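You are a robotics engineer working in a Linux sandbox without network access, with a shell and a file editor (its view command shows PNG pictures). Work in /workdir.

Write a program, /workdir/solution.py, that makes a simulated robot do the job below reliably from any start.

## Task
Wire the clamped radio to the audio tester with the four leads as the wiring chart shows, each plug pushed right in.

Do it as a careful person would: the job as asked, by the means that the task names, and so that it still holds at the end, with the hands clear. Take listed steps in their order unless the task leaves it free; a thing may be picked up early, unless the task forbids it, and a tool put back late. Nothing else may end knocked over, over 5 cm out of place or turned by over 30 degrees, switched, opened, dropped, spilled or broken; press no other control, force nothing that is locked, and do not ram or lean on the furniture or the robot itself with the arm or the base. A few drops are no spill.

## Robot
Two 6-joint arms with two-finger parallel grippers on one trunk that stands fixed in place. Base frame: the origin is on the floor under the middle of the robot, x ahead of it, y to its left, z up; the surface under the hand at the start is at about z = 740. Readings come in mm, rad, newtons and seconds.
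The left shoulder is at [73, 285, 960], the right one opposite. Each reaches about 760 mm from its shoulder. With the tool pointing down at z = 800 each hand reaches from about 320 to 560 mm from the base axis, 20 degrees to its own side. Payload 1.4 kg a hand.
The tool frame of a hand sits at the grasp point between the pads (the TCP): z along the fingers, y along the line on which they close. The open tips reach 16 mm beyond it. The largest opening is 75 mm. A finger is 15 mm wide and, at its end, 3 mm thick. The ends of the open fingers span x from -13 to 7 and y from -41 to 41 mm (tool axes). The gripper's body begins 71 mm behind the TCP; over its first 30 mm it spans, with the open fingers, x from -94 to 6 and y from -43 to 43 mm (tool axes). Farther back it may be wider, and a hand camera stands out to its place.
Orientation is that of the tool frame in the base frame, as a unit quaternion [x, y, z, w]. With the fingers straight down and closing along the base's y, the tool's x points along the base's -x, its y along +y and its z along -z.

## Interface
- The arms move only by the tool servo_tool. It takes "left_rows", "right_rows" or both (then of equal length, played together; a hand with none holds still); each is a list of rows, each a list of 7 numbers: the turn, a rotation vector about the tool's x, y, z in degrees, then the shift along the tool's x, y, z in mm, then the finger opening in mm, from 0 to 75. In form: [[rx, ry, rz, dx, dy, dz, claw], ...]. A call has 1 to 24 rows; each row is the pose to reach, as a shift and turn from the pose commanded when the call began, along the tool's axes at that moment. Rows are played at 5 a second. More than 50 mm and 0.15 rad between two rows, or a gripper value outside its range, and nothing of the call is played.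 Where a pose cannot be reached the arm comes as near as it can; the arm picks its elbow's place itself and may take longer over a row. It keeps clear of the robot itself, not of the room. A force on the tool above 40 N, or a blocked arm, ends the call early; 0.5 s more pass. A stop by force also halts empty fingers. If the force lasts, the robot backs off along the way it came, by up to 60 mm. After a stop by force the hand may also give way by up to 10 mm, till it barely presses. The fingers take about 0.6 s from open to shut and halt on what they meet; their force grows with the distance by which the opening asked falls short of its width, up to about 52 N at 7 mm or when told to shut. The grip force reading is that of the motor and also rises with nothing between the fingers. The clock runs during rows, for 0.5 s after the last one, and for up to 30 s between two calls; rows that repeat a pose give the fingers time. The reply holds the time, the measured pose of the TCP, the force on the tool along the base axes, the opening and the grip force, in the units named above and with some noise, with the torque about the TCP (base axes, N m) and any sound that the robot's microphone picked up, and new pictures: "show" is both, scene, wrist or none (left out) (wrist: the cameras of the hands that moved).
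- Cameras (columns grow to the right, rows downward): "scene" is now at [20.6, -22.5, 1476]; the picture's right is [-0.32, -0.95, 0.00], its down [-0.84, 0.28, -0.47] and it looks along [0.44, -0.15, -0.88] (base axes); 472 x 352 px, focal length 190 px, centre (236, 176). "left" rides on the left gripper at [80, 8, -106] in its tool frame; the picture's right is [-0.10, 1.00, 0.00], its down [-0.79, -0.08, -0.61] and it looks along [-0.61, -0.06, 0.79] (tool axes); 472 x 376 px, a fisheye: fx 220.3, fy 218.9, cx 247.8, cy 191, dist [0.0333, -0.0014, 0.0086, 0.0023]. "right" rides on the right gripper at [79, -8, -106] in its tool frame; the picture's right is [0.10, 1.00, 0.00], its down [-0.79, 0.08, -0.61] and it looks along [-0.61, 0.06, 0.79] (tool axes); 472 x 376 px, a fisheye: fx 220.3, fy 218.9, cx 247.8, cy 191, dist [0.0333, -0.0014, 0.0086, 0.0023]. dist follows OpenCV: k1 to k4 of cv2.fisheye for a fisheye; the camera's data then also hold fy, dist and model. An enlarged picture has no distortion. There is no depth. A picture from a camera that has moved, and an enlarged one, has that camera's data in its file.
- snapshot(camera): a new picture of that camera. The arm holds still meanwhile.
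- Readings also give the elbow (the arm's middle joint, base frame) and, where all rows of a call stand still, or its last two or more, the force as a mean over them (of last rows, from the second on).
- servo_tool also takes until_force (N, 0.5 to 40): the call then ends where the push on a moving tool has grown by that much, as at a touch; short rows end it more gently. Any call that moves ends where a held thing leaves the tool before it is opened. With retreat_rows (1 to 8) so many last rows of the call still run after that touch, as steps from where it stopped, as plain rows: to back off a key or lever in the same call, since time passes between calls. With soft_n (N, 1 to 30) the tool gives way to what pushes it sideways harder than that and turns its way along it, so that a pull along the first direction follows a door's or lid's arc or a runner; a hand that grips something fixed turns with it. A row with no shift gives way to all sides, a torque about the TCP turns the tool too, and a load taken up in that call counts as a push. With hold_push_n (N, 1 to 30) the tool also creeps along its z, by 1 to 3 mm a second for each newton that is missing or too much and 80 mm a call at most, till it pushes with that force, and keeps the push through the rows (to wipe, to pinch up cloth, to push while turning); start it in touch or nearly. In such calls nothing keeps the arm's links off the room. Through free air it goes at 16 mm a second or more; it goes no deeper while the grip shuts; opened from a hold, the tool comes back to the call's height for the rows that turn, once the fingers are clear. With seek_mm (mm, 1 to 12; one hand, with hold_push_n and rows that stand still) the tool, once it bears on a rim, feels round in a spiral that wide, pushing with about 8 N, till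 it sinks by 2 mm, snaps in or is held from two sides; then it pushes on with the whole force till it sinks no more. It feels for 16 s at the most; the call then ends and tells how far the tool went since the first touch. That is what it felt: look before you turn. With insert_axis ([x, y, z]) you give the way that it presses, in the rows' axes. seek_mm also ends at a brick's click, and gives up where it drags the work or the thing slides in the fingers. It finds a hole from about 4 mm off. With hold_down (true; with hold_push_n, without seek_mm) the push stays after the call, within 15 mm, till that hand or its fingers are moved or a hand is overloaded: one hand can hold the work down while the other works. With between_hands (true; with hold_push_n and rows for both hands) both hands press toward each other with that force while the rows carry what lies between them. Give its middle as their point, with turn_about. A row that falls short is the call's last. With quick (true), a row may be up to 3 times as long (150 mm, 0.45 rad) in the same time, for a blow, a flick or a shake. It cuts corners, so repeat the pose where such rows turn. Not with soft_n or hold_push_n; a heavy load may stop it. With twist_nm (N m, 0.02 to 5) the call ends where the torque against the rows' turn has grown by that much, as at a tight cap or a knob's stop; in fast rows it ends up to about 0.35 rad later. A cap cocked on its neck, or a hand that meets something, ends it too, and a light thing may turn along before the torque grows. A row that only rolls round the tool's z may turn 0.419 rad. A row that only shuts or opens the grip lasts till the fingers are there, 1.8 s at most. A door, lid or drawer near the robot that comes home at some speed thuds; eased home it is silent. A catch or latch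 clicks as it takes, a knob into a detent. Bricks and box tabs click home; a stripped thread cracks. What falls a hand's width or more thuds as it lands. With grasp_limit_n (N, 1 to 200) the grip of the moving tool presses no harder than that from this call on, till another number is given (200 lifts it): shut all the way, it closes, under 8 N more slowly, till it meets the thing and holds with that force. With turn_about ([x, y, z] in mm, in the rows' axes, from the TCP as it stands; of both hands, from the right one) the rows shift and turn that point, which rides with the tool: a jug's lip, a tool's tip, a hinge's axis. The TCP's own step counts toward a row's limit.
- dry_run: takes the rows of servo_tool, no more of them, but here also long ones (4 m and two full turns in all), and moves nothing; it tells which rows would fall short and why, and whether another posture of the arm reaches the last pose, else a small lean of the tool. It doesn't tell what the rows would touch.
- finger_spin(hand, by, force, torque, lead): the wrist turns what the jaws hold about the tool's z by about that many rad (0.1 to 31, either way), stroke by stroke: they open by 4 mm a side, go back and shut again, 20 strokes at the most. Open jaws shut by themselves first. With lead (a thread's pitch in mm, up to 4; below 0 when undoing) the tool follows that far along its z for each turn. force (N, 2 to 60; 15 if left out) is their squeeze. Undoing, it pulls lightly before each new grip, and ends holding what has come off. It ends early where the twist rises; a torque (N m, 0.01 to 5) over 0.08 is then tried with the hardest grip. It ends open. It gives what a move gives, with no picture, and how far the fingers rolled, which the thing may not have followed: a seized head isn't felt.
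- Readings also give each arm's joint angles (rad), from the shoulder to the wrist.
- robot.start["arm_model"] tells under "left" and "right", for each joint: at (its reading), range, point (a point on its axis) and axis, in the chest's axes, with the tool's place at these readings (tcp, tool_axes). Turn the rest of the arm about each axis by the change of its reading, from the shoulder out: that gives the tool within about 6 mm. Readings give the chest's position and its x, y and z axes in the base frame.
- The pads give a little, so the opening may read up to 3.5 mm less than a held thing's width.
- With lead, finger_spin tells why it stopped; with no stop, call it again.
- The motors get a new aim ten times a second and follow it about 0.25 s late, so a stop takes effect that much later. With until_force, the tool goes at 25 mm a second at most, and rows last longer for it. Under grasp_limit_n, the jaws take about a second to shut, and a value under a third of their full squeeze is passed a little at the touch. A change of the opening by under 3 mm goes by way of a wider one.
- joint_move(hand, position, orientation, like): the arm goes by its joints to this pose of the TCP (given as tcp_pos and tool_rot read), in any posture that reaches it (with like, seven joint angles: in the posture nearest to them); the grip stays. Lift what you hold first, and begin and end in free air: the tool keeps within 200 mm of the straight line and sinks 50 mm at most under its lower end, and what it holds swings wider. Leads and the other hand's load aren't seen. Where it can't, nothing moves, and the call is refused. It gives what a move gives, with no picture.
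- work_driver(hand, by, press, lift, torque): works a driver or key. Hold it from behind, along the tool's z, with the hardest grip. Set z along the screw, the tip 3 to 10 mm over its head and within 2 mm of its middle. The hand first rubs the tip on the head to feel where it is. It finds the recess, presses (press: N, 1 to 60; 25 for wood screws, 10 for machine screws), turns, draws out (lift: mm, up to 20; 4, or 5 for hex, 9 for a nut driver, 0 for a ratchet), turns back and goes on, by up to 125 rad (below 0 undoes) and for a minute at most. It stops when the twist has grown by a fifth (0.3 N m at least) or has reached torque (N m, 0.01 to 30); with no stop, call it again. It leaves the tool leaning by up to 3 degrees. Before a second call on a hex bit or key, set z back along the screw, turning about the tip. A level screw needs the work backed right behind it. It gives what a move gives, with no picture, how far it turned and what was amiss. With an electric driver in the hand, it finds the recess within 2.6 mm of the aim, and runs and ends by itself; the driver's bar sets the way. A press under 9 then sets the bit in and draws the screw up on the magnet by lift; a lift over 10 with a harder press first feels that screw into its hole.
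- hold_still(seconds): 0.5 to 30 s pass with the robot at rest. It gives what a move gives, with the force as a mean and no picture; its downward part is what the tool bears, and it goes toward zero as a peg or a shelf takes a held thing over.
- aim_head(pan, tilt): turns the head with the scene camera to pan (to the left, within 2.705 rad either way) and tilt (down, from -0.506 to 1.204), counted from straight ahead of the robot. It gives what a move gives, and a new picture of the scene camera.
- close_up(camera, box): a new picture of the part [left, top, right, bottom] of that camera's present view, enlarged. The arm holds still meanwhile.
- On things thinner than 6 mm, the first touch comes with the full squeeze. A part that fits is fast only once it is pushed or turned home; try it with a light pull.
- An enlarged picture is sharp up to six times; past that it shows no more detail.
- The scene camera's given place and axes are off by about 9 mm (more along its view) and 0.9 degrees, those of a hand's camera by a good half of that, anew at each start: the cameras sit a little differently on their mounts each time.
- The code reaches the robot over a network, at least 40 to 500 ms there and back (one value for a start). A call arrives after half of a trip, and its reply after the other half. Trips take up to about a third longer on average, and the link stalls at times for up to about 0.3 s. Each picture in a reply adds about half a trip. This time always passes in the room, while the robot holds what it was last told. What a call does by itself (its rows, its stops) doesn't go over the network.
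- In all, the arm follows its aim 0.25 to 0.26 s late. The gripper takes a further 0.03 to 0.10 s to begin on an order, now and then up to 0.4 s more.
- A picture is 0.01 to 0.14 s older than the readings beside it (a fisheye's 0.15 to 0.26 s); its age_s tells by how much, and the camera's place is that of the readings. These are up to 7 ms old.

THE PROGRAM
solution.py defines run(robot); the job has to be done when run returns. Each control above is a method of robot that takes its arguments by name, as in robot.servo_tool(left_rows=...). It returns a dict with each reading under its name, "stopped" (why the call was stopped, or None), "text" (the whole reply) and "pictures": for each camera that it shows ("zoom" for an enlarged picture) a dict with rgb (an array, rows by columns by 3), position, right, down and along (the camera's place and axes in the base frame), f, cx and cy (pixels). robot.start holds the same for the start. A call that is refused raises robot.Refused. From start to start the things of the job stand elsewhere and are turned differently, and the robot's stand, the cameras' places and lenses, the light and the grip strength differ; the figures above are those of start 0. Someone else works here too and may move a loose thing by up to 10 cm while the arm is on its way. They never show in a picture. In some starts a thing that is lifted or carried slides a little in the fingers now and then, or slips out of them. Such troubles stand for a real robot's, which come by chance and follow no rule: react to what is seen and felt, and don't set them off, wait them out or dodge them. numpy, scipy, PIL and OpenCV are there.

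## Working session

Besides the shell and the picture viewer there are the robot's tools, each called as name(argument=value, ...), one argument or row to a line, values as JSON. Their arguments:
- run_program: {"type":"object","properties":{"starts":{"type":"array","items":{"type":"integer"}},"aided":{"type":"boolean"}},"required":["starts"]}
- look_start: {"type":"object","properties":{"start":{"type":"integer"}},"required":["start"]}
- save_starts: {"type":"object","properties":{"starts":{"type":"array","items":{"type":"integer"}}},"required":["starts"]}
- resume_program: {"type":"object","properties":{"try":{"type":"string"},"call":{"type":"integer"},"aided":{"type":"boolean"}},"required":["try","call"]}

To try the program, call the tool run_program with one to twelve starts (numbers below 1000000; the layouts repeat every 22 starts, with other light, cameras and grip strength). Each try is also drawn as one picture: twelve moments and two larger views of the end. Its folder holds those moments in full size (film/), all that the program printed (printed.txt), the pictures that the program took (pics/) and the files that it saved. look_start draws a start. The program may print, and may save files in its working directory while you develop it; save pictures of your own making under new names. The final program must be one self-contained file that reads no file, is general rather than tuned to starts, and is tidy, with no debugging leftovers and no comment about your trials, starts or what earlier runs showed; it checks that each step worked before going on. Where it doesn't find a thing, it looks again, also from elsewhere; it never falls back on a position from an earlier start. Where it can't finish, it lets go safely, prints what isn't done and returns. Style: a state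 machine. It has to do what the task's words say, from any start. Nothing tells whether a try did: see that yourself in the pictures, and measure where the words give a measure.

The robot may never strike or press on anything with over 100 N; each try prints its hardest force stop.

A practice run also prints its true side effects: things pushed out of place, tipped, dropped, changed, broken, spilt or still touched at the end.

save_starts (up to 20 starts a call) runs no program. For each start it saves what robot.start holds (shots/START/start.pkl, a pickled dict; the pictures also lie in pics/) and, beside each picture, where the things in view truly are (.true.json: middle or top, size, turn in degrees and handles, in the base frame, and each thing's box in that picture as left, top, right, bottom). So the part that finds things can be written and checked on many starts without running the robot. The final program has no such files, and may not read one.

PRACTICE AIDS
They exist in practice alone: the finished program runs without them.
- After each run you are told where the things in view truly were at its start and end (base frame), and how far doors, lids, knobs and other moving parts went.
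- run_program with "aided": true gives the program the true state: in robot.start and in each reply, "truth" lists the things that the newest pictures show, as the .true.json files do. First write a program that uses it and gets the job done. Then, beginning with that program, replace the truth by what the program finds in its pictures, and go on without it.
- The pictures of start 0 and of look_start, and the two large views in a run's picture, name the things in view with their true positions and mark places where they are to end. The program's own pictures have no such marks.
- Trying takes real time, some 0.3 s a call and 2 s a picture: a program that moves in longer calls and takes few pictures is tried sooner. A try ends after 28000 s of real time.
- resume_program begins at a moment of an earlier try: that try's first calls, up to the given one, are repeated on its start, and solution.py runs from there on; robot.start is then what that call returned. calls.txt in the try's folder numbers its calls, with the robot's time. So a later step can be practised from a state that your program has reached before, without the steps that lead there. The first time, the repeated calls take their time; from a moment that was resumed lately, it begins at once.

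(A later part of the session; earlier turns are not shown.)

```bash
cd /workdir && cat dev/parts/50_arm.py
```

```text
# ---------------------------------------------------------------- arms

class Interrupted(Exception):
    """A move ended early, or has no way."""


class Arm:
    """One arm. Its joints are soft, so the pose that it aims at and the pose that it reads are kept apart."""
    JOINTS = [0, 1, 3, 4, 5, 6]
    STIFFNESS = np.array([80e3, 80e3, 80e3, 10e3, 10e3, 10e3])          # N mm per rad
    WORKING = np.array([0.3, 0.5, 1.5, 1.0, 1.57, 0.0])
    FOLDED = np.array([-0.5, -0.5, 2.2, 1.2, 1.57, 0.0])

    def __init__(self, robot, side):
        self.robot, self.side = robot, side
        model, chest = robot.start["arm_model"][side], np.array(robot.start["chest position"])
        self.zero, self.limits = np.array(model["at"])[self.JOINTS], np.array(model["range"])[self.JOINTS]
        self.pivots, self.axes = np.array(model["point"])[self.JOINTS] + chest, unit(model["axis"])[self.JOINTS]
        self.zero_pose = pose(model["tcp"] + chest, Rotation.from_matrix(np.array(model["tool_axes"]).T).as_matrix())
        self._read(robot.start)
        self.aim, self.opening = self.tool, float(np.clip(self.gap, 0, 75))
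        self.lens, self.lens_tool = View(robot.start["pictures"][side]), self.tool
        self.camera_offset = None
        self.rest = self.FOLDED.copy()
        self.sag, self.friction = np.zeros(6), np.full(6, 0.007)
        self.snaps = 0

    def _read(self, reply):
        side = self.side
        self.tool = pose(reply[f"{side}_tcp_pos"], Rotation.from_quat(reply[f"{side}_tool_rot"]).as_matrix())
        self.joints = np.array(reply[f"{side}_joint angles"])[self.JOINTS]
        self.gap = reply[f"{side}_finger_gap"]

    def forward(self, joints):
        """The tool's pose at these joint angles, and its Jacobian."""
        T, pivots, axes = np.eye(4), [], []
        for pivot, axis, angle in zip(self.pivots, self.axes, joints - self.zero):
            pivots.append(place(T, pivot))
            axes.append(T[:3, :3] @ axis)
            rotation = turn(axis * angle)
            T = T @ pose(pivot - rotation @ pivot, rotation)
        T = T @ self.zero_pose
        return T, np.vstack([np.cross(axes, T[:3, 3] - np.array(pivots)).T, np.transpose(axes)])

    def solve(self, T, margin=0.0):
        """Joint angles that reach T and keep `margin` from their limits and from a straight elbow, or None."""
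        low, high = self.limits[:, 0] + margin, self.limits[:, 1] - margin
        low[2] = 0.3 + 3 * margin
        joints, weights = self.WORKING, np.array([1, 1, 1, 200, 200, 200])
        for _ in range(30):
            there, jacobian = self.forward(joints)
            error = weights * np.r_[T[:3, 3] - there[:3, 3], turn_of(T[:3, :3] @ there[:3, :3].T)]
            if norm(error) < 0.05:
                return joints
            jacobian = jacobian * weights[:, None]
            step = np.linalg.solve(jacobian.T @ jacobian + 4 * np.eye(6), jacobian.T @ error)
            joints = np.clip(joints + step * min(1, 0.5 / np.abs(step).max()), low, high)
        return None

    def reaches(self, *poses):
        return all(self.solve(T, 0.1) is not None for T in poses)

    def points(self, gap):
        """Points that fill the fingers, the gripper's body, the camera and the wrist, in the tool frame."""
        fingers = [lattice([np.interp(z, [-55, 16], [-70, -3]), 0, z], [7, np.interp(z, [-55, -5, 16], [25, 7, 3]), z])
                   for z in np.linspace(-66, 16, 9)]
        finger = np.vstack(fingers) + [0, gap / 2, 0]
        camera = place(inv(self.lens_tool), self.lens.origin) + [5, 0, -6]
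        return np.vstack([finger, finger * [1, -1, 1], lattice([-94, -43, -101], [6, 43, -71]),
                          lattice(camera - 22, camera + 22), lattice([-85, -48, -240], [5, 48, -101], 30)])

    def play(self, poses, opening=None, **options):
        """Aims at these poses in turn. Raises Interrupted at a stop that was not asked for."""
        self.opening = self.opening if opening is None else float(opening)
        for first in range(0, len(poses), 24):
            part = poses[first:first + 24]
            steps = [inv(self.aim) @ T for T in part]
            rows = [np.r_[np.degrees(turn_of(D[:3, :3])), D[:3, 3], self.opening].tolist() for D in steps]
            reply = self.robot.servo_tool(**{f"{self.side}_rows": rows}, **options)
            self._read(reply)
            self.snaps += "snap" in str(reply.get("heard"))
            self.aim = self.tool if reply["stopped"] else part[-1]
            if reply["stopped"] and "until_force" not in options:
                raise Interrupted(reply["stopped"])

    def go(self, *poses, opening=None, stride=30.0):
        self.play(through(self.aim, *poses, stride=stride), opening)

    def grip(self, opening):
        self.play([self.aim] * 2, opening)

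    def swing(self, joints, opening=None):
        """Goes to these joint angles by turning the joints evenly."""
        start = self.solve(self.aim)
        way = [self.forward(q)[0] for q in np.linspace(self.joints if start is None else start, joints, 200)]
        stops = [self.aim]
        for T, following in zip(way, way[1:]):
            if (np.array(apart(stops[-1], following)) > (47, 0.14)).any():
                stops.append(T)
        self.play(through(*stops, way[-1], stride=49), opening)

    def travel(self, T, opening=None):
        """Goes to T in a straight line if the arm can follow one, else by its joints."""
        if all(self.solve(X) is not None for X in straight(self.aim, T)):
            self.go(T, opening=opening)
        else:
            self.swing(self.angles(T), opening)

    def angles(self, T):
        joints = self.solve(T)
        if joints is None:
            raise Interrupted("out of reach")
        return joints

    def leading(self, T):
        """The aim that brings the tool to T although its joints sag and stick, and the way that each has to turn."""
        goal = self.angles(T)
        way = np.clip((goal - self.angles(self.tool)) / 0.004, -1, 1)
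        return self.forward(np.clip(goal + self.sag + self.friction * way, *self.limits.T))[0], way

    def reach(self, T, stride):
        """Brings the tool to T as nearly as it can, and learns from how far each joint falls short."""
        aim, way = self.leading(T)
        self.go(aim, stride=stride)
        short = np.clip(self.angles(T) - self.angles(self.tool), -0.012, 0.012)
        self.sag = np.clip(self.sag + 0.4 * short, -0.03, 0.03)
        self.friction = np.clip(self.friction + 0.15 * short * way, 0.003, 0.025)

    def pressing(self, T, point, force):
        """The aim that bends the joints just so that the tool, held at T, bears on `point` with this force."""
        joints = self.angles(T)
        torques = self.forward(joints)[1].T @ np.r_[force, np.cross(point - T[:3, 3], force)]
        return self.forward(np.clip(joints + torques / self.STIFFNESS, *self.limits.T))[0]

    def look(self, points):
        """An enlarged picture of these points from the hand's camera."""
        offset = np.zeros(3) if self.camera_offset is None else self.camera_offset
        box = self.lens.frame(place(self.lens_tool, place(inv(self.tool), points) - offset))
        reply = self.robot.close_up(camera=self.side, box=box)
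        self.snaps += "snap" in str(reply.get("heard"))
        picture = reply["pictures"]["zoom"]
        self.tool = shifted(self.tool, picture["position"] - place(self.tool @ inv(self.lens_tool), self.lens.origin))
        return View(picture, self.tool[:3, :3] @ offset)

    def fingers(self):
        return finger_bodies(self.tool, self.gap)


def leaning(lean, roll=0.0):
    """The tool's axes in a plug's frame: fingers down, tipped toward the pin by `lean` and rolled about it."""
    return turn([roll, 0, 0]) @ turn([0, -lean, 0]) @ np.diag([-1.0, 1.0, -1.0])


def holding(lean, roll=0.0):
    """The tool's pose in the frame of a plug that it grips: above cables on the mat, and short of the plug's front."""
    axes = leaning(lean)
    heel, toe = axes @ FINGER[0], axes @ FINGER[1]
    ahead = min(4.0, 8.5 - 24.5 * np.tan(np.radians(43) - lean))
    return pose(rotation=turn([roll, 0, 0])) @ pose([ahead - toe[0], 0, 4.3 - PLUG_HALF[2] - heel[2]], axes)
```

```bash
cd /workdir && cat dev/parts/60_plan.py
```

```text
# ---------------------------------------------------------------- what to do next

@dataclass
class Step:
    """Work on one end of a lead: the end that belongs in `unit`."""
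    cost: float
    colour: str
    unit: str
    arm: Arm


@dataclass
class Job(Step):
    """Take the plug that lies at `plug` to its socket, or lay it down at `spot` for the other arm."""
    plug: np.ndarray
    hold: np.ndarray
    spot: np.ndarray = None


@dataclass
class Tug(Step):
    """Pinch the cable with the tool at `pinch` and draw it to `end`, to bring its plug within reach."""
    pinch: np.ndarray
    end: np.ndarray


class Workplace:
    """The bench, the units and the plugs that sit in them."""

    def __init__(self, bench, panels):
        self.bench, self.panels = bench, panels
        self.sockets = {}
        self.seated = set()
        self.failures = Counter()           # by end, a pair of colour and unit
        self.fumbles = Counter()            # failed grasps in a row, by end
        self.phantoms = []                  # what looked like a plug from the head but not from close by

    @property
    def face_x(self):
        return min(panel.pose[0, 3] for panel in self.panels.values())

    def in_socket(self, colour, name, short=0.0):
        """A plug's pose in its panel's frame when it is `short` of being right in."""
        return pose(SOCKETS[self.sockets[name][colour]] - [PLUG_HALF[0] + short, 0, 0])

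    def socket(self, colour, name, short=0.0):
        return self.panels[name].pose @ self.in_socket(colour, name, short)

    def solids(self):
        """What stands on the bench, as boxes (pose, low corner, high corner); the last one holds the chart."""
        return ([(panel.pose, *HOUSING[name]) for name, panel in self.panels.items()]
                + [(self.socket(*end), (-28, -8, -8), (15, 8, 8)) for end in sorted(self.seated)]
                + [(self.panels["radio"].pose, (180, -520, -46), (420, 95, 320))])

    def clearance(self, points):
        """How far points keep from the solids, from what stands beside the bench and from the robot's stand."""
        gaps = [box_gap(place(inv(T), points), low, high).min() for T, low, high in self.solids()]
        return min(*gaps, points[:, 1].min() - self.bench.right + 30, self.bench.left + 40 - points[:, 1].max(),
                   box_gap(points, (-500, -500, 0), (170, 500, 895)).min())


class Planner:
    """Chooses the next step from one layout."""
    HOLDS = sorted(((abs(lean - 33) / 25 + abs(roll) / 25, np.radians(lean), np.radians(roll))
                    for lean in range(20, 46, 5) for roll in range(-21, 22, 7)))

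    def __init__(self, work, layout, arms):
        self.work, self.layout, self.arms = work, layout, arms
        self.loose = {colour: [(score, T) for score, T in layout.plugs(colour) if not any(
            kind == colour and norm(T[:3, 3] - spot) < 12 for kind, spot in work.phantoms)] for colour in COLOURS}

    def open_ends(self):
        """For each end that is not in its socket: its colour, its unit and where its plug lies, or None."""
        middle = np.mean([panel.pose[1, 3] for panel in self.work.panels.values()])
        for colour in COLOURS:
            names = [name for name in UNITS if (colour, name) not in self.work.seated]
            plugs = sorted((T for _, T in self.loose[colour][:len(names)]), key=lambda T: -T[1, 3])
            if len(plugs) == 1 and plugs[0][1, 3] < middle:
                names.reverse()
            yield from ((colour, name, plug) for name, plug in zip(names, plugs + [None, None]))

    def choose(self):
        """The cheapest step that brings an open end nearer to its socket, or None."""
        best = None
        for urgency, colour, name, plug in sorted(((self.urgency(*end), *end) for end in self.open_ends()), key=lambda e: e[0]):
            if best is not None and best.cost <= urgency:
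                break
            step = self.job(colour, name, plug) if plug is not None and self.work.fumbles[colour, name] < 2 else None
            step = step or self.tug(colour, name, plug)
            if step is not None:
                step.cost += urgency
                best = step if best is None or step.cost < best.cost else best
        return best

    def urgency(self, colour, name, plug):
        """Least for a lead that is half done and for plugs that later ones would shut in; the long black lead comes last."""
        cost = 0.8 * self.work.failures[colour, name]
        if colour == "black":
            return cost + 10 + 4 * (name == "radio")
        if plug is not None and plug[0, 3] < self.work.face_x:
            ys = [panel.pose[1, 3] for panel in self.work.panels.values()]
            cost -= 5 * ramp(box_gap(plug[:2, 3], (self.work.face_x, min(ys) - 90), (np.inf, max(ys) + 90)), 220, 20)
        return cost + 8 - 4 * any((colour, other) in self.work.seated for other in UNITS)

    def holds(self, arm, plug):
        """The ways in which an arm can grip a lying plug, with their costs, the plainest first."""
        points = arm.points(OPEN)
        for cost, lean, roll in self.HOLDS:
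            tool = plug @ holding(lean, roll)
            clearance = min(self.work.clearance(place(tool, points)), 15)
            if clearance > 2 and arm.reaches(tool, shifted(tool, [0, 0, HOVER + 20])):
                yield cost + (15 - clearance) / 8, lean, roll

    def inserts(self, arm, colour, name, lean):
        return arm.reaches(*(self.work.socket(colour, name, short) @ holding(lean) for short in (-8, 90)))

    def job(self, colour, name, plug):
        """The plainest way to take a lying plug to its socket, or else to the other arm; or None."""
        room = self.layout.room(colour)
        covered = 3 * ramp(self.layout.at(room, place(plug, corners([-12, -4, 4, 12], [0], [0]))).min(), 9, 4)
        options = []
        for arm in self.arms:
            stretch = ramp(norm((self.work.socket(colour, name)[:3, 3] - arm.pivots[0])[:2]), 450, 620)
            for cost, lean, roll in islice(self.holds(arm, plug), 8):
                direct = self.inserts(arm, colour, name, lean)
                options.append((not direct, cost + direct * stretch, len(options), arm, lean, roll))
        if not options:
            return None
        relayed, cost, _, arm, lean, roll = min(options)
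        spot = self.relay_spot(colour, name, arm, lean, room) if relayed else None
        if relayed and spot is None:
            return None
        return Job(0.5 * cost + covered, colour, name, arm, plug, holding(lean, roll), spot)

    def unhandiness(self, T, room):
        """How badly a plug would lie at T for picking it up."""
        bench, x = self.work.bench, T[0, 3]
        return (2 * ramp(self.layout.at(room, place(T, corners([-20, 0, 20], [0], [0]))).min(), 40, 8)
                + 3 * ramp(self.work.clearance(T[None, :3, 3]), 75, 20) + 3 * ramp(x, 520, 700)
                + 3 * ramp(bench.inside(T[:3, 3]), 85, 10) + 3 * ramp(abs(heading(T)), 1.6, 2.3))

    def relay_spot(self, colour, name, giver, lean, room):
        """A free place on the mat where one arm can lay a plug for the other."""
        taker = next(arm for arm in self.arms if arm is not giver)
        toward = np.sign(taker.pivots[0, 1])
        spots = [level_pose([x, y, PLUG_Z], toward * yaw) for yaw in (0.7, 0.3)
                 for x in np.arange(self.work.bench.front + 70, self.work.face_x - 30, 20) for y in range(-200, 201, 20)]
        for spot in sorted(spots, key=lambda T: self.unhandiness(T, room) + abs(T[1, 3]) / 400 - 0.2 * abs(heading(T)))[:80]:
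            tool = spot @ holding(lean)
            if self.work.clearance(place(tool, giver.points(OPEN))) > 12 and giver.reaches(tool) and all(
                    any(self.inserts(taker, colour, name, tip) for _, tip, _ in islice(self.holds(taker, near), 3))
                    for near in (nudged(spot, [0, 20 * way, 0, 0, 0, 0.3 * way]) for way in (1, -1))):
                return spot
        return None

    def tug(self, colour, name, plug):
        """A pull at the cable of a plug that cannot be gripped where it lies, or that is out of sight."""
        if plug is None:
            known = [self.work.socket(*end, 40)[:3, 3] for end in self.work.seated if end[0] == colour]
            known += [T[:3, 3] for _, T in self.loose[colour]]
            points, along = self.layout.strand(colour, known[0] if known else self.work.socket(colour, "radio", 150)[:3, 3])
            if not len(points):
                return None
            end = points[along.argmax()]
        else:
            end = place(plug, [-10, 0, 0])
        points, along = self.layout.strand(colour, end)
        if not len(points):
            return None
        room = self.layout.room(colour)
        costs = np.abs(along - 85) / 150 + 2 * ramp(self.layout.at(room, points), 32, 10) + 9 * (along < 45) + 9 * (along > 330)
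        tried = []
        for k in np.argsort(costs):
            if costs[k] > 8 or any(norm(points[k] - point) < 15 for point in tried):
                continue
            tried.append(points[k])
            near = points[norm(points - points[k], axis=1) < 14]
            way = np.linalg.svd(near - near.mean(0), full_matrices=False)[2][0]
            for arm, lean, sign in product(self.arms, (0.0, 0.25), (1, -1)):
                pinch = level_pose(near.mean(0), np.arctan2(*(sign * way[1::-1]))) @ pose([0, 0, 8.5], leaning(lean))
                if self.work.clearance(place(pinch, arm.points(PINCH_OPEN))) > 12 and arm.reaches(pinch, shifted(pinch, [0, 0, 90])):
                    pull = self.pull(arm, pinch, end, room)
                    if pull is not None:
                        return Tug(2.0, colour, name, arm, pinch, shifted(pinch, pull))
        return None

    def pull(self, arm, pinch, end, room):
        """The shift of the pinched cable after which its trailing end lies best."""
        options = []
        for angle, length in product(np.radians(np.arange(0, 360, 20)), (90, 140, 200)):
            pull, hand, tail = length * np.array([np.cos(angle), np.sin(angle), 0]), pinch[:3, 3] * [1, 1, 0], end * [1, 1, 0]
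            slack = norm(tail - hand)
            for _ in range(10):
                hand = hand + pull / 10
                tail = hand + unit(tail - hand) * min(slack, norm(tail - hand))
            rest = level_pose(tail + [0, 0, PLUG_Z], np.arctan2(*(tail - hand)[1::-1]))
            if norm(tail[:2] - end[:2]) > 45 and self.work.bench.inside(hand) > 30:
                options.append((self.unhandiness(rest, room) + length / 300, tuple(pull)))
        for _, pull in sorted(options)[:20]:
            stops = [shifted(pinch, np.array(pull) * share) for share in (0.5, 1)]
            if arm.reaches(*stops) and all(self.work.clearance(place(T, arm.points(PINCH_OPEN))) > 12 for T in stops):
                return np.array(pull)
        return None
```

```bash
cd /workdir && cat dev/parts/70_machine.py
```

```text
# ---------------------------------------------------------------- the state machine

class State(Enum):
    SURVEY = auto()
    LEARN = auto()
    READ_CHART = auto()
    CHOOSE = auto()
    TUG = auto()
    GRASP = auto()
    RELAY = auto()
    CARRY = auto()
    LINE_UP = auto()
    ENTER = auto()
    PUSH = auto()
    BACK_OFF = auto()
    RELEASE = auto()
    RECOVER = auto()
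    FINISH = auto()
    DONE = auto()


class Wiring:
    """Each state is the method of its name, which gives the next state."""
    HEAD_POSES = ((-0.2, 1.0), (-0.4, 0.9), (0.1, 0.9), (-0.2, 0.75))
    ROUNDS = 22
    SEARCH = ((0, 0.3), (0, 2), (0, -1.5), (1.7, 0.3), (-1.7, 0.3), (0, 3.4), (0, -3))          # aims around a hole: left, up

    def __init__(self, robot):
        self.robot = robot
        self.arms = [Arm(robot, side) for side in ("right", "left")]
        self.work = self.scene = self.job = self.end = self.grip = self.seen = self.miss = None
        self.scene_offset = np.zeros(3)
        self.rounds = self.entries = self.searches = self.snaps = 0

    def run(self):
        state = State.SURVEY
        while state is not State.DONE:
            try:
                state = getattr(self, state.name.lower())()
            except (Interrupted, self.robot.Refused) as trouble:
                print(f"{state.name}: {trouble}")
                self.rounds += 1
                state = State.DONE if state is State.FINISH else State.FINISH if self.rounds > self.ROUNDS else State.RECOVER

    # ---- helpers

    def scene_zoom(self, points):
        box = self.scene.frame(np.asarray(points) - self.scene_offset)
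        return View(self.robot.close_up(camera="scene", box=box)["pictures"]["zoom"], self.scene_offset)

    def park(self, arm):
        if apart(arm.tool, arm.forward(arm.rest)[0])[0] > 30:
            if arm.tool[2, 3] < TRAVEL_Z - 15:
                arm.go(*self.climb(arm))
            arm.swing(arm.rest)

    def climb(self, arm):
        """Aims that lift the hand to the travelling height, nearer to its shoulder where it must."""
        inward = unit((arm.pivots[0] - arm.aim[:3, 3]) * [1, 1, 0])
        tops = [shifted(arm.aim, inward * step + [0, 0, TRAVEL_Z - arm.aim[2, 3]]) for step in (0, 20, 40, 70)]
        return [next((T for T in tops if arm.solve(T) is not None), tops[-1])]

    def arrive(self, arm, T, opening):
        """Brings the empty hand to T from above."""
        if arm.tool[2, 3] < TRAVEL_Z - 15:
            arm.go(*self.climb(arm))
        inward = unit((arm.pivots[0] - T[:3, 3]) * [1, 1, 0])
        tops = (arm.solve(shifted(T, inward * step + [0, 0, max(0, TRAVEL_Z - T[2, 3])])) for step in (0, 20, 40, 70))
        top = next((joints for joints in tops if joints is not None), None)
        if top is None:
            raise Interrupted("out of reach")
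        arm.swing(top, opening)
        arm.go(T)

    def lay_down(self, arm, spot):
        """Lowers the held plug onto the mat at `spot` and lets go of it."""
        tool = spot @ inv(self.grip)
        arm.travel(shifted(tool, [0, 0, max(35, arm.aim[2, 3] - tool[2, 3])]))
        arm.go(shifted(tool, [0, 0, 18]))
        arm.play(straight(arm.aim, shifted(arm.aim, [0, 0, -36]), 4), until_force=3)
        arm.grip(OPEN + 6)
        self.grip = None

    def sight(self, reach=8):
        """Looks at the held plug and the panel. `miss` is where its tip is: depth in the socket, left, up."""
        arm, colour, name = self.job.arm, self.job.colour, self.job.unit
        panel, plug = self.work.panels[name], arm.tool @ self.grip
        half, foot, top = FACE[name]
        y = SOCKETS[self.work.sockets[name][colour], 1]
        window = corners([0], np.clip([y - 112, y + 112], -half - 6, half + 6), [-32, top + 8])
        body = cuboid(plug, -PLUG_HALF, PLUG_HALF)
        view = arm.look(np.vstack([place(self.seen, window), cuboid(plug, -PLUG_HALF - 6, PLUG_HALF + 6)]))
        pin = cuboid(plug, (15, -4, -4), (15 + PIN_LENGTH[colour], 4, 4))
        seen = panel.track(view, view.cover(*arm.fingers(), body, pin, margin=3), self.seen, reach)
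        if seen is None:
            return None
        self.seen = seen
        tip = place(inv(seen @ self.work.in_socket(colour, name)) @ plug, [PLUG_HALF[0] + PIN_LENGTH[colour], 0, 0])
        self.miss = tip - [PLUG_HALF[0], 0, 0]
        return view

    def tool_at(self, depth, aside=(0, 0)):
        """Where the tool must be, by the last sight, for the pin's tip to be at this depth in line with the socket."""
        socket = self.work.in_socket(self.job.colour, self.job.unit, PIN_LENGTH[self.job.colour] - depth)
        return self.seen @ socket @ pose([0, *aside]) @ inv(self.grip)

    def pushing(self, tool, force):
        return self.job.arm.pressing(tool, (tool @ self.grip)[:3, 3], force * self.seen[:3, 0])

    def measure_grip(self):
        """Finds the plug in the fingers and checks that it can be pushed home as it is held."""
        arm, guess = self.job.arm, self.job.arm.tool @ self.grip
        view = arm.look(cuboid(guess, -PLUG_HALF - 10, PLUG_HALF + [PIN_LENGTH[self.job.colour], 10, 10]))
        plug = PlugFinder(view, self.job.colour).in_hand(arm.tool @ self.grip)
        if plug is None:
            raise Interrupted("the plug is not seen in the fingers")
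        self.grip = inv(arm.tool) @ plug
        fingers = place(inv(self.grip), arm.points(arm.gap))
        if fingers[fingers[:, 2] < 27, 0].max() > PLUG_HALF[0] - 1:
            raise Interrupted("the plug sits too far back in the fingers")

    # ---- states

    def survey(self):
        """Folds the arms away and finds the bench and both rows of sockets."""
        for arm in self.arms:
            arm.swing(arm.rest, OPEN)
        for pan, tilt in self.HEAD_POSES:
            self.scene = View(self.robot.aim_head(pan=pan, tilt=tilt)["pictures"]["scene"])
            bench = find_bench(self.scene)
            if bench is None:
                continue
            panels = []
            for guess in find_units(self.scene_zoom(bench.part(0, 520, 0, 1)), bench):
                view = self.scene_zoom(cuboid(guess, (-30, -135, -45), (20, 135, 35)))
                holes = find_holes(view, guess)
                if holes is not None:
                    row = view.on_level(holes, SOCKET_Z)
                    panels.append(level_pose(row.mean(0), np.arctan2(*(row[0] - row[3])[1::-1]) - np.pi / 2))
            if len(panels) == 2:
                self.work = Workplace(bench, {name: Panel(name, T) for name, T in zip(UNITS, panels)})
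                return State.LEARN
        print("The radio and the tester were not found.")
        return State.FINISH

    def calibrate(self, arm):
        """Finds where the hand's camera truly sits, from the fingertips against the mat."""
        for x, y in product((150, 110), (40, 110, -30)):
            if arm.camera_offset is None:
                spot = [self.work.face_x - x, np.sign(arm.pivots[0, 1]) * (y + 60), TRAVEL_Z - 20]
                spot[1] = np.clip(spot[1], self.work.bench.right + 150, self.work.bench.left - 150)
                self.arrive(arm, pose(spot, leaning(0.0)), 55)
                view = arm.look(place(arm.tool, corners([7], [-45, 45], [-15, 35])))
                arm.camera_offset = camera_offset(view, arm.tool, arm.gap)
        if arm.camera_offset is None:
            raise Interrupted("the fingertips are not seen")

    def learn(self):
        """Looks at both panels from close by, and shifts the head's map to where the hand finds them."""
        arm, shifts = self.arms[0], []
        self.calibrate(arm)
        for panel in self.work.panels.values():
            rough = panel.pose
            for back, up in ((70, 72), (80, 90), (100, 95), (60, 105)):
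                tool = panel.pose @ pose([-back, 0, up], leaning(0.7))
                arm.travel(tool, 75)
                view = arm.look(cuboid(panel.pose, (0, -120, -62), (0, 120, 36)))
                seen = panel.learn(view, view.cover(*arm.fingers(), margin=2))
                if seen is not None:
                    away = panel.pose[:3, :3] @ seen[:3, :3].T @ (seen[:3, 3] - arm.tool[:3, 3])
                    panel.pose = pose([*(arm.tool[:3, 3] + away)[:2], SOCKET_Z], panel.pose[:3, :3])
                    shifts.append(panel.pose[:3, 3] - rough[:3, 3])
                    break
            else:
                print(f"The {panel.name}'s sockets were not made out.")
                return State.FINISH
        self.scene_offset = np.mean(shifts, 0)
        self.work.bench = self.work.bench.moved(self.scene_offset)
        for turned in np.arange(-0.5, -1.5, -0.1):
            joints = np.r_[turned, arm.FOLDED[1:]]
            if place(arm.forward(joints)[0], arm.points(OPEN))[:, 1].min() > self.work.bench.right:
                arm.rest = joints
        arm.opening = OPEN
        self.park(arm)
        return State.READ_CHART

    def read_chart(self):
        """Matches the words on the chart to the labels over the sockets."""
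        behind = self.work.panels["radio"].pose
        for low, high in (((200, -480, 20), (340, 200, 300)), ((150, -600, 0), (400, 300, 350)),
                          ((220, -380, 40), (320, 100, 260))):
            view = self.scene_zoom(cuboid(behind, low, high))
            frame = chart_frame(view)
            if frame is None:
                continue
            to_pixels, drop = frame
            rim = to_pixels(corners([-0.85, 1.85], [min(0, drop) - 0.4, max(0, drop) + 0.4], [0])[:, :2])
            words = read_chart(self.scene_zoom(view.origin + 800 * view.ray(rim)))
            sockets = words and {name: match_sockets(words, panel) for name, panel in self.work.panels.items()}
            if sockets and all(sockets.values()):
                self.work.sockets = sockets
                return State.CHOOSE
        print("The wiring chart could not be read.")
        return State.FINISH

    def observe(self):
        bench = self.work.bench
        views = [self.scene_zoom(bench.part(*part)) for part in ((0, 300, 0, 0.52), (0, 300, 0.48, 1))]
        if any(("black", name) not in self.work.seated for name in UNITS) or self.work.failures:
            views.append(self.scene_zoom(bench.part(230, 560, 0, 0.52)))
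        hands = [place(arm.tool, arm.points(arm.gap)) for arm in self.arms]
        return Layout(views, bench, [cuboid(*solid) for solid in self.work.solids()] + hands)

    def choose(self):
        """Looks over the bench with the hands out of the way, and picks the next step."""
        for arm in self.arms:
            self.park(arm)
        self.rounds += 1
        if len(self.work.seated) == 2 * len(COLOURS) or self.rounds > self.ROUNDS:
            return State.FINISH
        self.job = Planner(self.work, self.observe(), self.arms).choose()
        if self.job is None:
            if not self.work.phantoms and not +self.work.fumbles:
                print("No way was found to the plugs that are left.")
                return State.FINISH
            self.work.phantoms, self.work.fumbles = [], Counter()
            return State.CHOOSE
        self.end, self.miss = (self.job.colour, self.job.unit), None
        self.calibrate(self.job.arm)
        return State.TUG if isinstance(self.job, Tug) else State.GRASP

    def tug(self):
        """Pinches a cable and draws its plug to a better place."""
        arm, pinch = self.job.arm, self.job.pinch
        self.arrive(arm, shifted(pinch, [0, 0, 22]), PINCH_OPEN)
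        arm.play(straight(arm.aim, shifted(pinch, [0, 0, -24]), 4), until_force=4)
        arm.grip(0)
        if not 1 < arm.gap < 9:
            raise Interrupted("no cable is between the fingers")
        arm.go(shifted(pinch, [0, 0, 16]), shifted(self.job.end, [0, 0, 16]), shifted(self.job.end, [0, 0, 5]), stride=15)
        arm.grip(OPEN)
        self.work.fumbles[self.end] = 0
        return State.CHOOSE

    def find_plug(self, guess, radius):
        arm, reach = self.job.arm, [radius + 24, radius + 16, 8]
        finder = PlugFinder(arm.look(cuboid(guess, np.negative(reach), reach)), self.job.colour)
        plug = finder.on_bench(guess, radius)
        return plug if plug is not None and (radius < 20 or finder.has_cable(plug)) else None

    def grasp(self):
        """Finds the plug with the hand's camera, lowers the fingers around it step by step and shuts them."""
        arm, hold = self.job.arm, self.job.hold
        self.arrive(arm, shifted(self.job.plug @ hold, [0, 0, HOVER]), OPEN)
        plug = self.find_plug(self.job.plug, 44)
        if plug is None:
            self.work.phantoms.append((self.job.colour, self.job.plug[:3, 3]))
            return State.CHOOSE
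        self.work.fumbles[self.end] += 1
        for height in (18, 18, 0, 0, 0):
            off = place(inv(plug), arm.tool[:3, 3]) - hold[:3, 3]
            if height and off[2] < 30 and abs(off[1]) < 5:
                continue
            if not height and (np.abs(off - [-0.5, 0, -1]) < [3, 4.5, 3]).all():
                break
            yaw = heading(plug if off[2] > 10 else arm.tool @ inv(hold))
            arm.reach(shifted(level_pose(plug[:3, 3], yaw) @ hold, [0, 0, height]), 12)
            found = self.find_plug(plug, 12)
            plug = plug if found is None else found
        held = inv(arm.tool) @ plug
        if (np.abs(place(inv(plug), arm.tool[:3, 3]) - hold[:3, 3] - [-1, 0, -1]) > [6, 6.5, 5]).any():
            raise Interrupted("the fingers do not get down to the plug")
        arm.grip(0)
        if abs(arm.gap - 14.1) > 1.2:
            raise Interrupted("the fingers did not shut on the plug alone")
        self.grip = pose(held[:3, 3] * [1, 0, 1], turn([0, -np.arctan2(held[2, 0], held[0, 0]), 0]))
        self.lift(arm, plug)
        return State.CARRY if self.job.spot is None else State.RELAY

    def lift(self, arm, plug):
        """Draws the plug back from under cables that its pin would hook, and raises it clear of the units."""
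        raised = shifted(arm.aim, [0, 0, 10])
        back = shifted(raised, -(8 + PIN_LENGTH[self.job.colour]) * plug[:3, 0])
        if self.work.clearance(place(back, arm.points(arm.gap))) < 8 or not arm.reaches(back, shifted(back, [0, 0, 70])):
            back = raised
        away = min(0.0, self.work.face_x - 75 - (back @ self.grip)[0, 3]) * (plug[0, 3] < self.work.face_x)
        arm.go(raised, back, shifted(back, [0.3 * away, 0, 25]), shifted(back, [away, 0, CARRY_Z - PLUG_Z - 10]), stride=20)

    def relay(self):
        self.lay_down(self.job.arm, self.job.spot)
        self.work.fumbles[self.end] = 0
        return State.CHOOSE

    def carry(self):
        """Brings the plug before its socket, and finds both."""
        arm, colour, name = self.job.arm, self.job.colour, self.job.unit
        before = self.work.socket(colour, name, PIN_LENGTH[colour] + 32) @ inv(self.grip)
        arm.travel(shifted(before, [-12, 0, CARRY_Z - SOCKET_Z]))
        arm.go(before)
        self.measure_grip()
        self.work.fumbles[self.end] = 0
        self.seen, self.entries, self.searches, self.snaps = self.work.panels[name].pose, 0, 0, arm.snaps
        for lift in (0, 14, -22):
            if lift:
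                arm.go(shifted(arm.aim, [0, 0, lift]))
            if self.sight(24):
                return State.LINE_UP
        raise Interrupted("the panel is not recognised")

    def line_up(self):
        """Nears the socket in steps, each corrected by a picture, till the tip is just before the hole."""
        aside = self.SEARCH[self.searches]
        for _ in range(6):
            gap, off = -self.miss[0], norm(self.miss[1:] - aside)
            if 2 < gap < 10 and off < 2:
                break
            self.job.arm.reach(self.tool_at(-15 if gap > 22 else -6, aside), 5)
            if not self.sight() and not self.sight(24):
                raise Interrupted("the panel was lost from view")
        return State.ENTER

    def enter(self):
        """Sets the pin into the hole with a light push."""
        arm, aside = self.job.arm, self.SEARCH[self.searches]
        aim = arm.leading(self.tool_at(4, aside))[0]
        arm.play(through(arm.aim, aim, stride=3) + through(aim, self.pushing(aim, 3.5), stride=10))
        self.sight()
        landed = self.miss[0] > -4 and min(norm(self.miss[1:]), norm(self.miss[1:] - aside)) < 2.8
        return State.PUSH if landed or arm.snaps > self.snaps else State.BACK_OFF

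    def push(self):
        """Pushes the plug home in one swell of force, harder and with a wiggle each time, till it snaps in."""
        arm, length = self.job.arm, PIN_LENGTH[self.job.colour]
        for force, wiggle in ((19, 0.0), (24, 0.06), (27, 0.1)):
            if arm.snaps > self.snaps:
                break
            home = self.tool_at(length)
            rocked = [home @ self.grip @ pose(rotation=turn([0, way * wiggle, 0])) @ inv(self.grip) for way in (1, 0, -1)]
            swell = [self.pushing(home, share * force) for share in (0.25, 0.5, 0.75)]
            peak = [self.pushing(T, force) for T in rocked for _ in range(2 if wiggle else 1)]
            try:
                arm.play(through(arm.aim, *swell, peak[0], stride=30) + through(*peak, swell[1], home, stride=48))
            except Interrupted as stop:
                if "blocked" not in str(stop):
                    raise
            if self.sight() and arm.snaps == self.snaps and (self.miss[0] < 3 or norm(self.miss[1:]) > 3.5):
                break
        if arm.snaps > self.snaps:
            self.work.seated.add(self.end)
            return State.RELEASE
        self.searches += 1
        return State.BACK_OFF

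    def withdraw(self):
        """Draws the pin straight out of the socket, or away from the panel."""
        arm = self.job.arm
        back = -(max(self.miss[0], 0) + 18) * self.seen[:3, 0]
        arm.go(arm.tool, shifted(arm.tool, back), stride=12)

    def back_off(self):
        self.withdraw()
        self.entries += 1
        if self.entries > 8 or self.searches == len(self.SEARCH):
            raise Interrupted("the plug does not go in")
        self.measure_grip()
        if not self.sight() and not self.sight(24):
            raise Interrupted("the panel was lost from view")
        return State.LINE_UP

    def release(self):
        arm = self.job.arm
        arm.go(arm.tool)
        self.grip = None
        arm.grip(OPEN)
        arm.go(arm.aim @ pose([0, 0, -35]), stride=12)
        return State.CHOOSE

    def recover(self):
        """Lays down what is still held, and counts the failure against its end."""
        if self.job is None:
            return State.FINISH
        arm = self.job.arm
        self.work.failures[self.end] += 1
        try:
            if self.grip is not None and arm.gap > 10:
                if self.miss is not None and self.miss[0] > -8:
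                    self.withdraw()
                plug = arm.tool @ self.grip
                x = min(plug[0, 3], self.work.face_x - 90) if plug[0, 3] < self.work.face_x else plug[0, 3]
                self.lay_down(arm, level_pose([x, plug[1, 3], PLUG_Z], heading(plug)))
        finally:
            self.grip = None
        arm.grip(OPEN)
        return State.CHOOSE

    def finish(self):
        """Takes the hands away and tells what is not done."""
        for colour, name in product(COLOURS, UNITS):
            if self.work is None or (colour, name) not in self.work.seated:
                print(f"Not done: the {colour} lead is not in the {name}.")
        for arm in self.arms:
            if arm.opening < OPEN:
                arm.grip(OPEN)
            self.park(arm)
        return State.DONE


def run(robot):
    Wiring(robot).run()
```

```bash
cd /workdir && cat dev/parts/30_scene.py dev/parts/40_plug.py
```

```text
# ---------------------------------------------------------------- the bench, seen from the head

class Bench:
    """The mat's outline, and a grid over it for pictures as from straight above."""
    CELL = 1.5

    def __init__(self, front, back, right, left):
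        self.front, self.back, self.right, self.left = front, back, right, left
        self.xs = np.arange(min(back, front + 600), front - 40, -self.CELL)
        self.ys = np.arange(left + 40, right - 40, -self.CELL)

    def moved(self, offset):
        return Bench(self.front + offset[0], self.back + offset[0], self.right + offset[1], self.left + offset[1])

    def part(self, near, far, first, last):
        """The corners of a part of the mat: mm from its front edge, and shares of its width from the left."""
        return corners([self.front + near, self.front + far], np.interp([first, last], [0, 1], [self.left, self.right]), [BENCH_Z])

    def grid(self, z):
        x, y = np.meshgrid(self.xs, self.ys, indexing="ij")
        return np.dstack([x, y, np.full_like(x, z)])

    def cells(self, points):
        points = np.asarray(points, float)
        return np.stack([self.ys[0] - points[..., 1], self.xs[0] - points[..., 0]], -1) / self.CELL

    def inside(self, points):
        """How far points lie within the mat's outline."""
        return -box_gap(np.asarray(points, float)[..., :2], (self.front, self.right), (self.back, self.left))


def find_bench(view):
    x, y = np.meshgrid(np.arange(100.0, 1100, 3), np.arange(-900.0, 700, 3), indexing="ij")
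    points = np.dstack([x, y, np.full_like(x, BENCH_Z)])
    green = greenish(view.colours(points)) & view.sees(points)
    rows, columns = np.nonzero(green.sum(1) > 60)[0], np.nonzero(green.sum(0) > 40)[0]
    if len(rows) < 100 or len(columns) < 150:
        return None
    return Bench(x[rows[0], 0], x[rows[-1], 0], y[0, columns[0]], y[0, columns[-1]])


def find_units(view, bench):
    """Rough panel poses: the two notches that the units cut into the free mat, the left one first."""
    points = bench.grid(BENCH_Z)
    other = ~greenish(view.colours(points)) & (bench.inside(points) > 25) & view.sees(points)
    other = cv2.morphologyEx(other.astype(np.uint8), cv2.MORPH_OPEN, np.ones((41, 61), np.uint8))
    reach = np.where(other.any(0), (other[::-1] > 0).argmax(0), len(other))
    count, labels = cv2.connectedComponents((reach < reach.min() + 25).astype(np.uint8)[None])
    spans = [np.nonzero(labels[0] == k)[0] for k in range(1, count)]
    return [pose([bench.xs[-1] + bench.CELL * np.median(reach[span]), bench.ys[span].mean(), SOCKET_Z])
            for span in spans if 150 < len(span) * bench.CELL < 260]


def face_grid(panel, cell, half_width, low, high):
    y, z = np.meshgrid(np.arange(half_width, -half_width - 1e-6, -cell), np.arange(high, low - 1e-6, -cell))
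    return place(panel, np.dstack([0 * y, y, z]))


def find_holes(view, panel):
    """Pixels of four evenly spaced holes in a row near the supposed panel, from left to right, or None."""
    cell = 0.4
    points = face_grid(panel, cell, 135, -85, 85)
    dark = ink(view.colours(points), int(13 / cell))
    count, labels, boxes, _ = cv2.connectedComponentsWithStats((dark > 0.35).astype(np.uint8))
    spots = []
    for k in range(1, count):
        width, height, area = boxes[k, 2] * cell, boxes[k, 3] * cell, boxes[k, 4] * cell ** 2
        if 3 < width < 11 and 2.5 < height < 11 and 0.6 < width / height < 1.6 and area > 0.62 * width * height:
            spot = cv2.dilate((labels == k).astype(np.uint8), disc(2))
            rim = cv2.dilate(spot, disc(4)) > spot
            if (dark[rim] > 0.3).mean() < 0.02:
                spots.append(np.average(points[spot > 0], 0, np.clip(dark[spot > 0] - 0.15, 0, 0.3)))
    spots = sorted(spots, key=lambda spot: -spot @ panel[:3, 1])[:24]
    rows = [np.array(row) for row in combinations(spots, 4)]
    rows = [row for row in rows if 33 < norm(row[3] - row[0]) / 3 < 54 and abs(row[3, 2] - row[0, 2]) < 30]
    uneven = [np.abs(np.diff(row, 2, axis=0)).max() for row in rows]
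    return view.project(rows[int(np.argmin(uneven))]) if rows and min(uneven) < 4 else None


def top_view(views, bench):
    """The bench as from straight above, pieced together from several pictures."""
    points = bench.grid(PLUG_Z)
    rgb, best = np.zeros(points.shape, np.uint8), np.zeros(points.shape[:2])
    for view in views:
        pixels = view.project(points)
        worth = np.clip(np.minimum(pixels, view.size - 1 - pixels).min(-1), 0, 30) * view.focal[0]
        better = worth > best
        tile = view.colours(points)
        tile = np.clip(tile * np.array(MAT_RGB) / mat_colour(tile[worth > 0]), 0, 255)
        rgb[better], best[better] = tile[better], worth[better]
    return rgb, best > 0


def plug_stencils(colour, yaw, cell):
    """Weights that favour a body with its cable behind it and none of its colour around it; and those surroundings."""
    reach = int(42 / cell)
    y, x = np.meshgrid(*[np.arange(reach, -reach - 1, -1) * cell] * 2)
    ahead, aside = x * np.cos(yaw) + y * np.sin(yaw), np.abs(y * np.cos(yaw) - x * np.sin(yaw))
    body = (np.abs(ahead) < 15) & (aside < 7)
    tail = (ahead < -17) & (ahead > -34) & (aside < 2.5)
    beside = (ahead < 26) & (ahead > -30) & (aside < 17) & ((aside > 11) | (ahead > 20) & (aside > 4)
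                                                            | (ahead < -20) & (aside > 6.5))
    beyond = (ahead > 18) & (ahead < 38) & (aside < 3) & ((colour != "white") | (ahead > 30))
    parts = ((body, 0.85), (tail, 0.15), (beside, -0.6), (beyond, -0.1))
    return sum(part * weight / part.sum() for part, weight in parts), beside / beside.sum()


class Layout:
    """What lies where on the bench at one moment: each lead's pixels and its loose plugs."""

    def __init__(self, views, bench, solids):
        """`solids` are the corners of the things that stand on the bench and hide part of it."""
        self.bench = bench
        self.rgb, seen = top_view(views, bench)
        hidden = np.zeros(seen.shape, np.uint8)
        for solid in solids:
            outline = bench.cells(views[0].on_level(views[0].project(solid), PLUG_Z))
            cv2.fillConvexPoly(hidden, cv2.convexHull(np.round(outline).astype(np.int32)), 1)
        self.seen = seen & (hidden == 0) & (bench.inside(bench.grid(PLUG_Z)) > -3)
        maps = colour_maps(self.rgb, np.array(MAT_RGB))
        self.maps = {colour: (maps[colour] * self.seen).astype(np.float32) for colour in COLOURS}
        self.bare = np.clip(maps["mat"] + maps["red"] + maps["yellow"], 0, 1).astype(np.float32)

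    def plugs(self, colour):
        """Up to four likely plugs of one colour as (score, pose), the likeliest first."""
        yaws, scores = np.radians(np.arange(0, 360, 6)), []
        for yaw in yaws:
            own, around = plug_stencils(colour, yaw, self.bench.CELL)
            scores.append(cv2.filter2D(self.maps[colour], -1, own, borderType=cv2.BORDER_CONSTANT)
                          - 0.6 * ramp(cv2.filter2D(self.bare, -1, around), 0.65, 0.25))
        scores = np.array(scores)
        best, found = scores.max(0), []
        while len(found) < 4 and best.max() > 0.62:
            row, column = np.unravel_index(best.argmax(), best.shape)
            found.append((float(best.max()), level_pose([self.bench.xs[row], self.bench.ys[column], PLUG_Z],
                                                        wrap(yaws[scores[:, row, column].argmax()]))))
            cv2.ellipse(best, (int(column), int(row)), (20, 9), -90 - np.degrees(heading(found[-1][1])), 0, 360, 0, -1)
        return found

    def room(self, colour):
        """For each cell, its distance from the other leads."""
        others = sum(self.maps[other] for other in COLOURS if other != colour) > 0.5
        others = cv2.morphologyEx(others.astype(np.uint8), cv2.MORPH_OPEN, np.ones((2, 2), np.uint8))
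        return cv2.distanceTransform(1 - others, cv2.DIST_L2, 3) * self.bench.CELL

    def at(self, cells, points):
        return pick(cells, self.bench.cells(np.atleast_2d(points)))

    def strand(self, colour, start):
        """The points of a lead that hang together with the one nearest to `start`, and how far along it each lies."""
        lead = (self.maps[colour] > 0.4).astype(np.uint8)
        _, labels, boxes, _ = cv2.connectedComponentsWithStats(cv2.dilate(lead, disc(3)))
        bridged = ((boxes[labels, 2:4].max(-1) * self.bench.CELL > 60) & (labels > 0)).astype(np.uint8)
        cells = np.argwhere(lead & bridged)
        points = self.bench.grid(PLUG_Z)[tuple(cells.T)]
        along, front = np.full(lead.shape, np.inf), np.zeros_like(lead)
        if len(cells):
            front[tuple(cells[norm(points[:, :2] - start[:2], axis=1).argmin()])] = 1
        for step in range(300):
            along[(front > 0) & np.isinf(along)] = 2 * step * self.bench.CELL
            front = cv2.dilate(front, disc(2)) & bridged
        along = along[tuple(cells.T)]
        return points[np.isfinite(along)], along[np.isfinite(along)]
# ---------------------------------------------------------------- fingers and plugs, seen from a hand

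def finger_bodies(tool, gap):
    """Both fingers as convex pieces."""
    return [place(tool, (piece + [0, gap / 2, 0]) * [1, side, 1])
            for side in (1, -1) for piece in (FINGER[:8], FINGER[4:])]


def camera_offset(view, tool, gap):
    """How far the hand's camera truly lies from its given place (tool axes), judged by the fingertips, or None."""
    maps = colour_maps(view.image, mat_colour(view.rgb))
    dark = (view.image.max(2) < 0.75 * mat_colour(view.rgb)[1]) & (maps["mat"] < 0.5)
    labels = cv2.connectedComponents(cv2.morphologyEx(dark.astype(np.uint8), cv2.MORPH_OPEN, disc(2)))[1]
    rows, sums = [], []
    for side in (1, -1):
        tip = (FINGER_TIP + [0, gap / 2, 0]) * [1, side, 1]
        end, root = view.project(place(tool, [tip, tip + [0, 2 * side, -18]]))
        near = np.zeros(labels.shape, np.uint8)
        cv2.circle(near, tuple(int(v) for v in root), int(1.2 * norm(end - root)), 1, -1)
        finger = np.argwhere(labels == np.bincount(labels[(near > 0) & (labels > 0)], minlength=1).argmax())[:, ::-1]
        finger = finger[norm(finger - end, axis=1) < 1.5 * norm(end - root)]
        if len(finger) < 100:
            return None
        forward = finger @ unit(end - root)
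        ray = view.ray(finger[forward > forward.max() - 3].mean(0)) @ tool[:3, :3]
        rows.append(np.eye(3) - np.outer(ray, ray))
        sums.append(rows[-1] @ (tip - place(inv(tool), view.origin)))
    offset = np.linalg.lstsq(np.vstack(rows), np.concatenate(sums), rcond=None)[0]
    return offset if norm(offset) < 16 and norm(np.vstack(rows) @ offset - np.concatenate(sums)) < 1.5 else None


def plug_outline(T, eye, inset=0.0):
    """Points on the body's outline as seen from `eye`, and the outward directions there, in the plug's frame."""
    eye = place(inv(T), eye)
    plane = np.linalg.svd(eye[None])[2][1:].T * norm(eye)
    core = corners(*zip(PLUG_ROUNDING - PLUG_HALF, PLUG_HALF - PLUG_ROUNDING))
    hull = core[cv2.convexHull((unit(core - eye) @ plane).astype(np.float32), returnPoints=False)[:, 0]]
    points, outward = [], []
    for a, b in zip(hull, np.roll(hull, -1, 0)):
        normal = unit(np.cross(b - a, a - eye))
        normal *= np.sign(normal @ a)
        count = int(norm((unit(b - eye) - unit(a - eye)) @ plane)) + 1
        points.extend(np.linspace(a, b, count) + normal * (PLUG_ROUNDING - inset))
        outward.extend([normal] * count)
    points, outward = np.array(points), np.array(outward)
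    cable = unit(np.linspace([-18, 0, 0], [-45, 0, -4], 12) - eye) @ plane
    free = norm((unit(points - eye) @ plane)[:, None] - cable, axis=2).min(1) > 3.0
    return points[free], outward[free]


class PlugFinder:
    """Finds a plug of one colour in a picture by the colour and the outline of its body."""

    def __init__(self, view, colour):
        self.view, self.inset = view, GLINT[colour]
        self.fill = colour_maps(view.image, mat_colour(view.rgb), 0.45)[colour].astype(np.float32)
        r, g, b = np.moveaxis(np.log(view.image + 8), -1, 0)
        grey = np.minimum(r + b - 2 * g, 0)
        self.inner = {"red": r - g, "yellow": (r + g) / 2 - b, "white": grey + np.minimum(r, b),
                      "black": grey - np.maximum(r, g)}[colour]
        self.spill = self.fill * np.float32(0.6 if colour in ("red", "yellow") else 0)

    def scores(self, T, shifts, margin):
        """How well the plug fits at the pose T moved by each of these shifts, from 0 to 1."""
        points, outward = (part[::2] for part in plug_outline(T, self.view.origin, self.inset))
        inside, outside, middle = (self.view.project(place(T, ring) + (shifts @ T[:3, :3].T)[:, None])
                                   for ring in (points - margin * outward, points + margin * outward, points[::2] / 2))
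        edge = ramp(pick(self.inner, inside) - pick(self.inner, outside), 0.03, 0.3)
        edge *= pick(self.fill, inside) * (1 - pick(self.spill, outside))
        return (0.7 * edge.mean(1) + 0.3 * pick(self.fill, middle).mean(1)) * self.view.sees(place(T, shifts), 10)

    def search(self, guess, shifts, turns):
        """The best fitting pose among these shifts and turns of a guess."""
        found = []
        for vector in turns:
            T = guess @ pose(rotation=turn(vector))
            local = shifts @ turn(vector)
            scores = self.scores(T, local, 1.5) - 0.001 * norm(shifts, axis=1) - 0.1 * norm(vector)
            found.append((scores.max(), T @ pose(local[scores.argmax()])))
        return max(found, key=lambda item: item[0])[1]

    def fit(self, T, prior, spread):
        """The pose refined on the outline, and how well it fits, from 0 to 1."""
        for reach in (2.5, 1.8, 1.2, 0.8):
            points, outward = plug_outline(T, self.view.origin, self.inset)
            misfit, _ = outline_misfit(self.view, T, points, outward, reach, inner=self.inner)
            T = settle(T, [(misfit, 0.2 + 0.25 * reach)], prior, spread)
        share = (np.abs(misfit(T)) < 0.5).sum() / len(points)
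        self.quality = share, self.scores(T, np.zeros((1, 3)), 1.2)[0]
        return T, (share + self.scores(T, np.zeros((1, 3)), 1.2)[0]) / 2

    def has_cable(self, T):
        """Whether the cable leaves the end that the pose takes for the rear."""
        strips = (place(T, corners(way * np.arange(22, 32, 2), range(-4, 5), [0])).reshape(5, 9, 3) for way in (-1, 1))
        rear, front = (pick(self.fill, self.view.project(strip)).max(1).mean() for strip in strips)
        return rear > 0.5 or rear > front

    def on_bench(self, guess, radius):
        """A lying plug within `radius` of a guess: its pose, or None."""
        steps, sure = np.arange(-radius, radius + 1, 2.0), radius < 20
        T = self.search(guess, corners(steps, steps, [0]), corners([0], [0], np.radians(np.arange(-24, 25, 8))))
        T, fitness = self.fit(T, guess if sure else T, [4, 6, 4, 0.04, 0.03, 0.1] if sure else [10, 10, 8, 0.06, 0.06, 0.2])
        return T if fitness > (0.6 if sure else 0.52) else None

    def in_hand(self, guess):
        """A plug between the fingers, or None. It keeps the pitch that it was gripped at unless it has clearly turned."""
        shifts = corners(np.arange(-10, 11.0), [0], np.arange(-7, 8.0))
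        T, fitness = self.fit(self.search(guess, shifts, np.zeros((1, 3))), guess, [3, 0.7, 5, 0.015, 0.003, 0.015])
        turned = self.search(guess, shifts, corners([0], np.radians(np.arange(-24, 25, 6)), [0]))
        turned, its_fitness = self.fit(turned, guess, [3, 0.7, 5, 0.015, 0.2, 0.015])
        self.both = fitness, its_fitness, np.degrees(turn_of(guess[:3, :3].T @ turned[:3, :3])[1])
        if apart(T, turned)[1] > 0.09 and its_fitness > fitness + 0.04:
            T, fitness = turned, its_fitness
        return T if fitness > 0.45 else None
```

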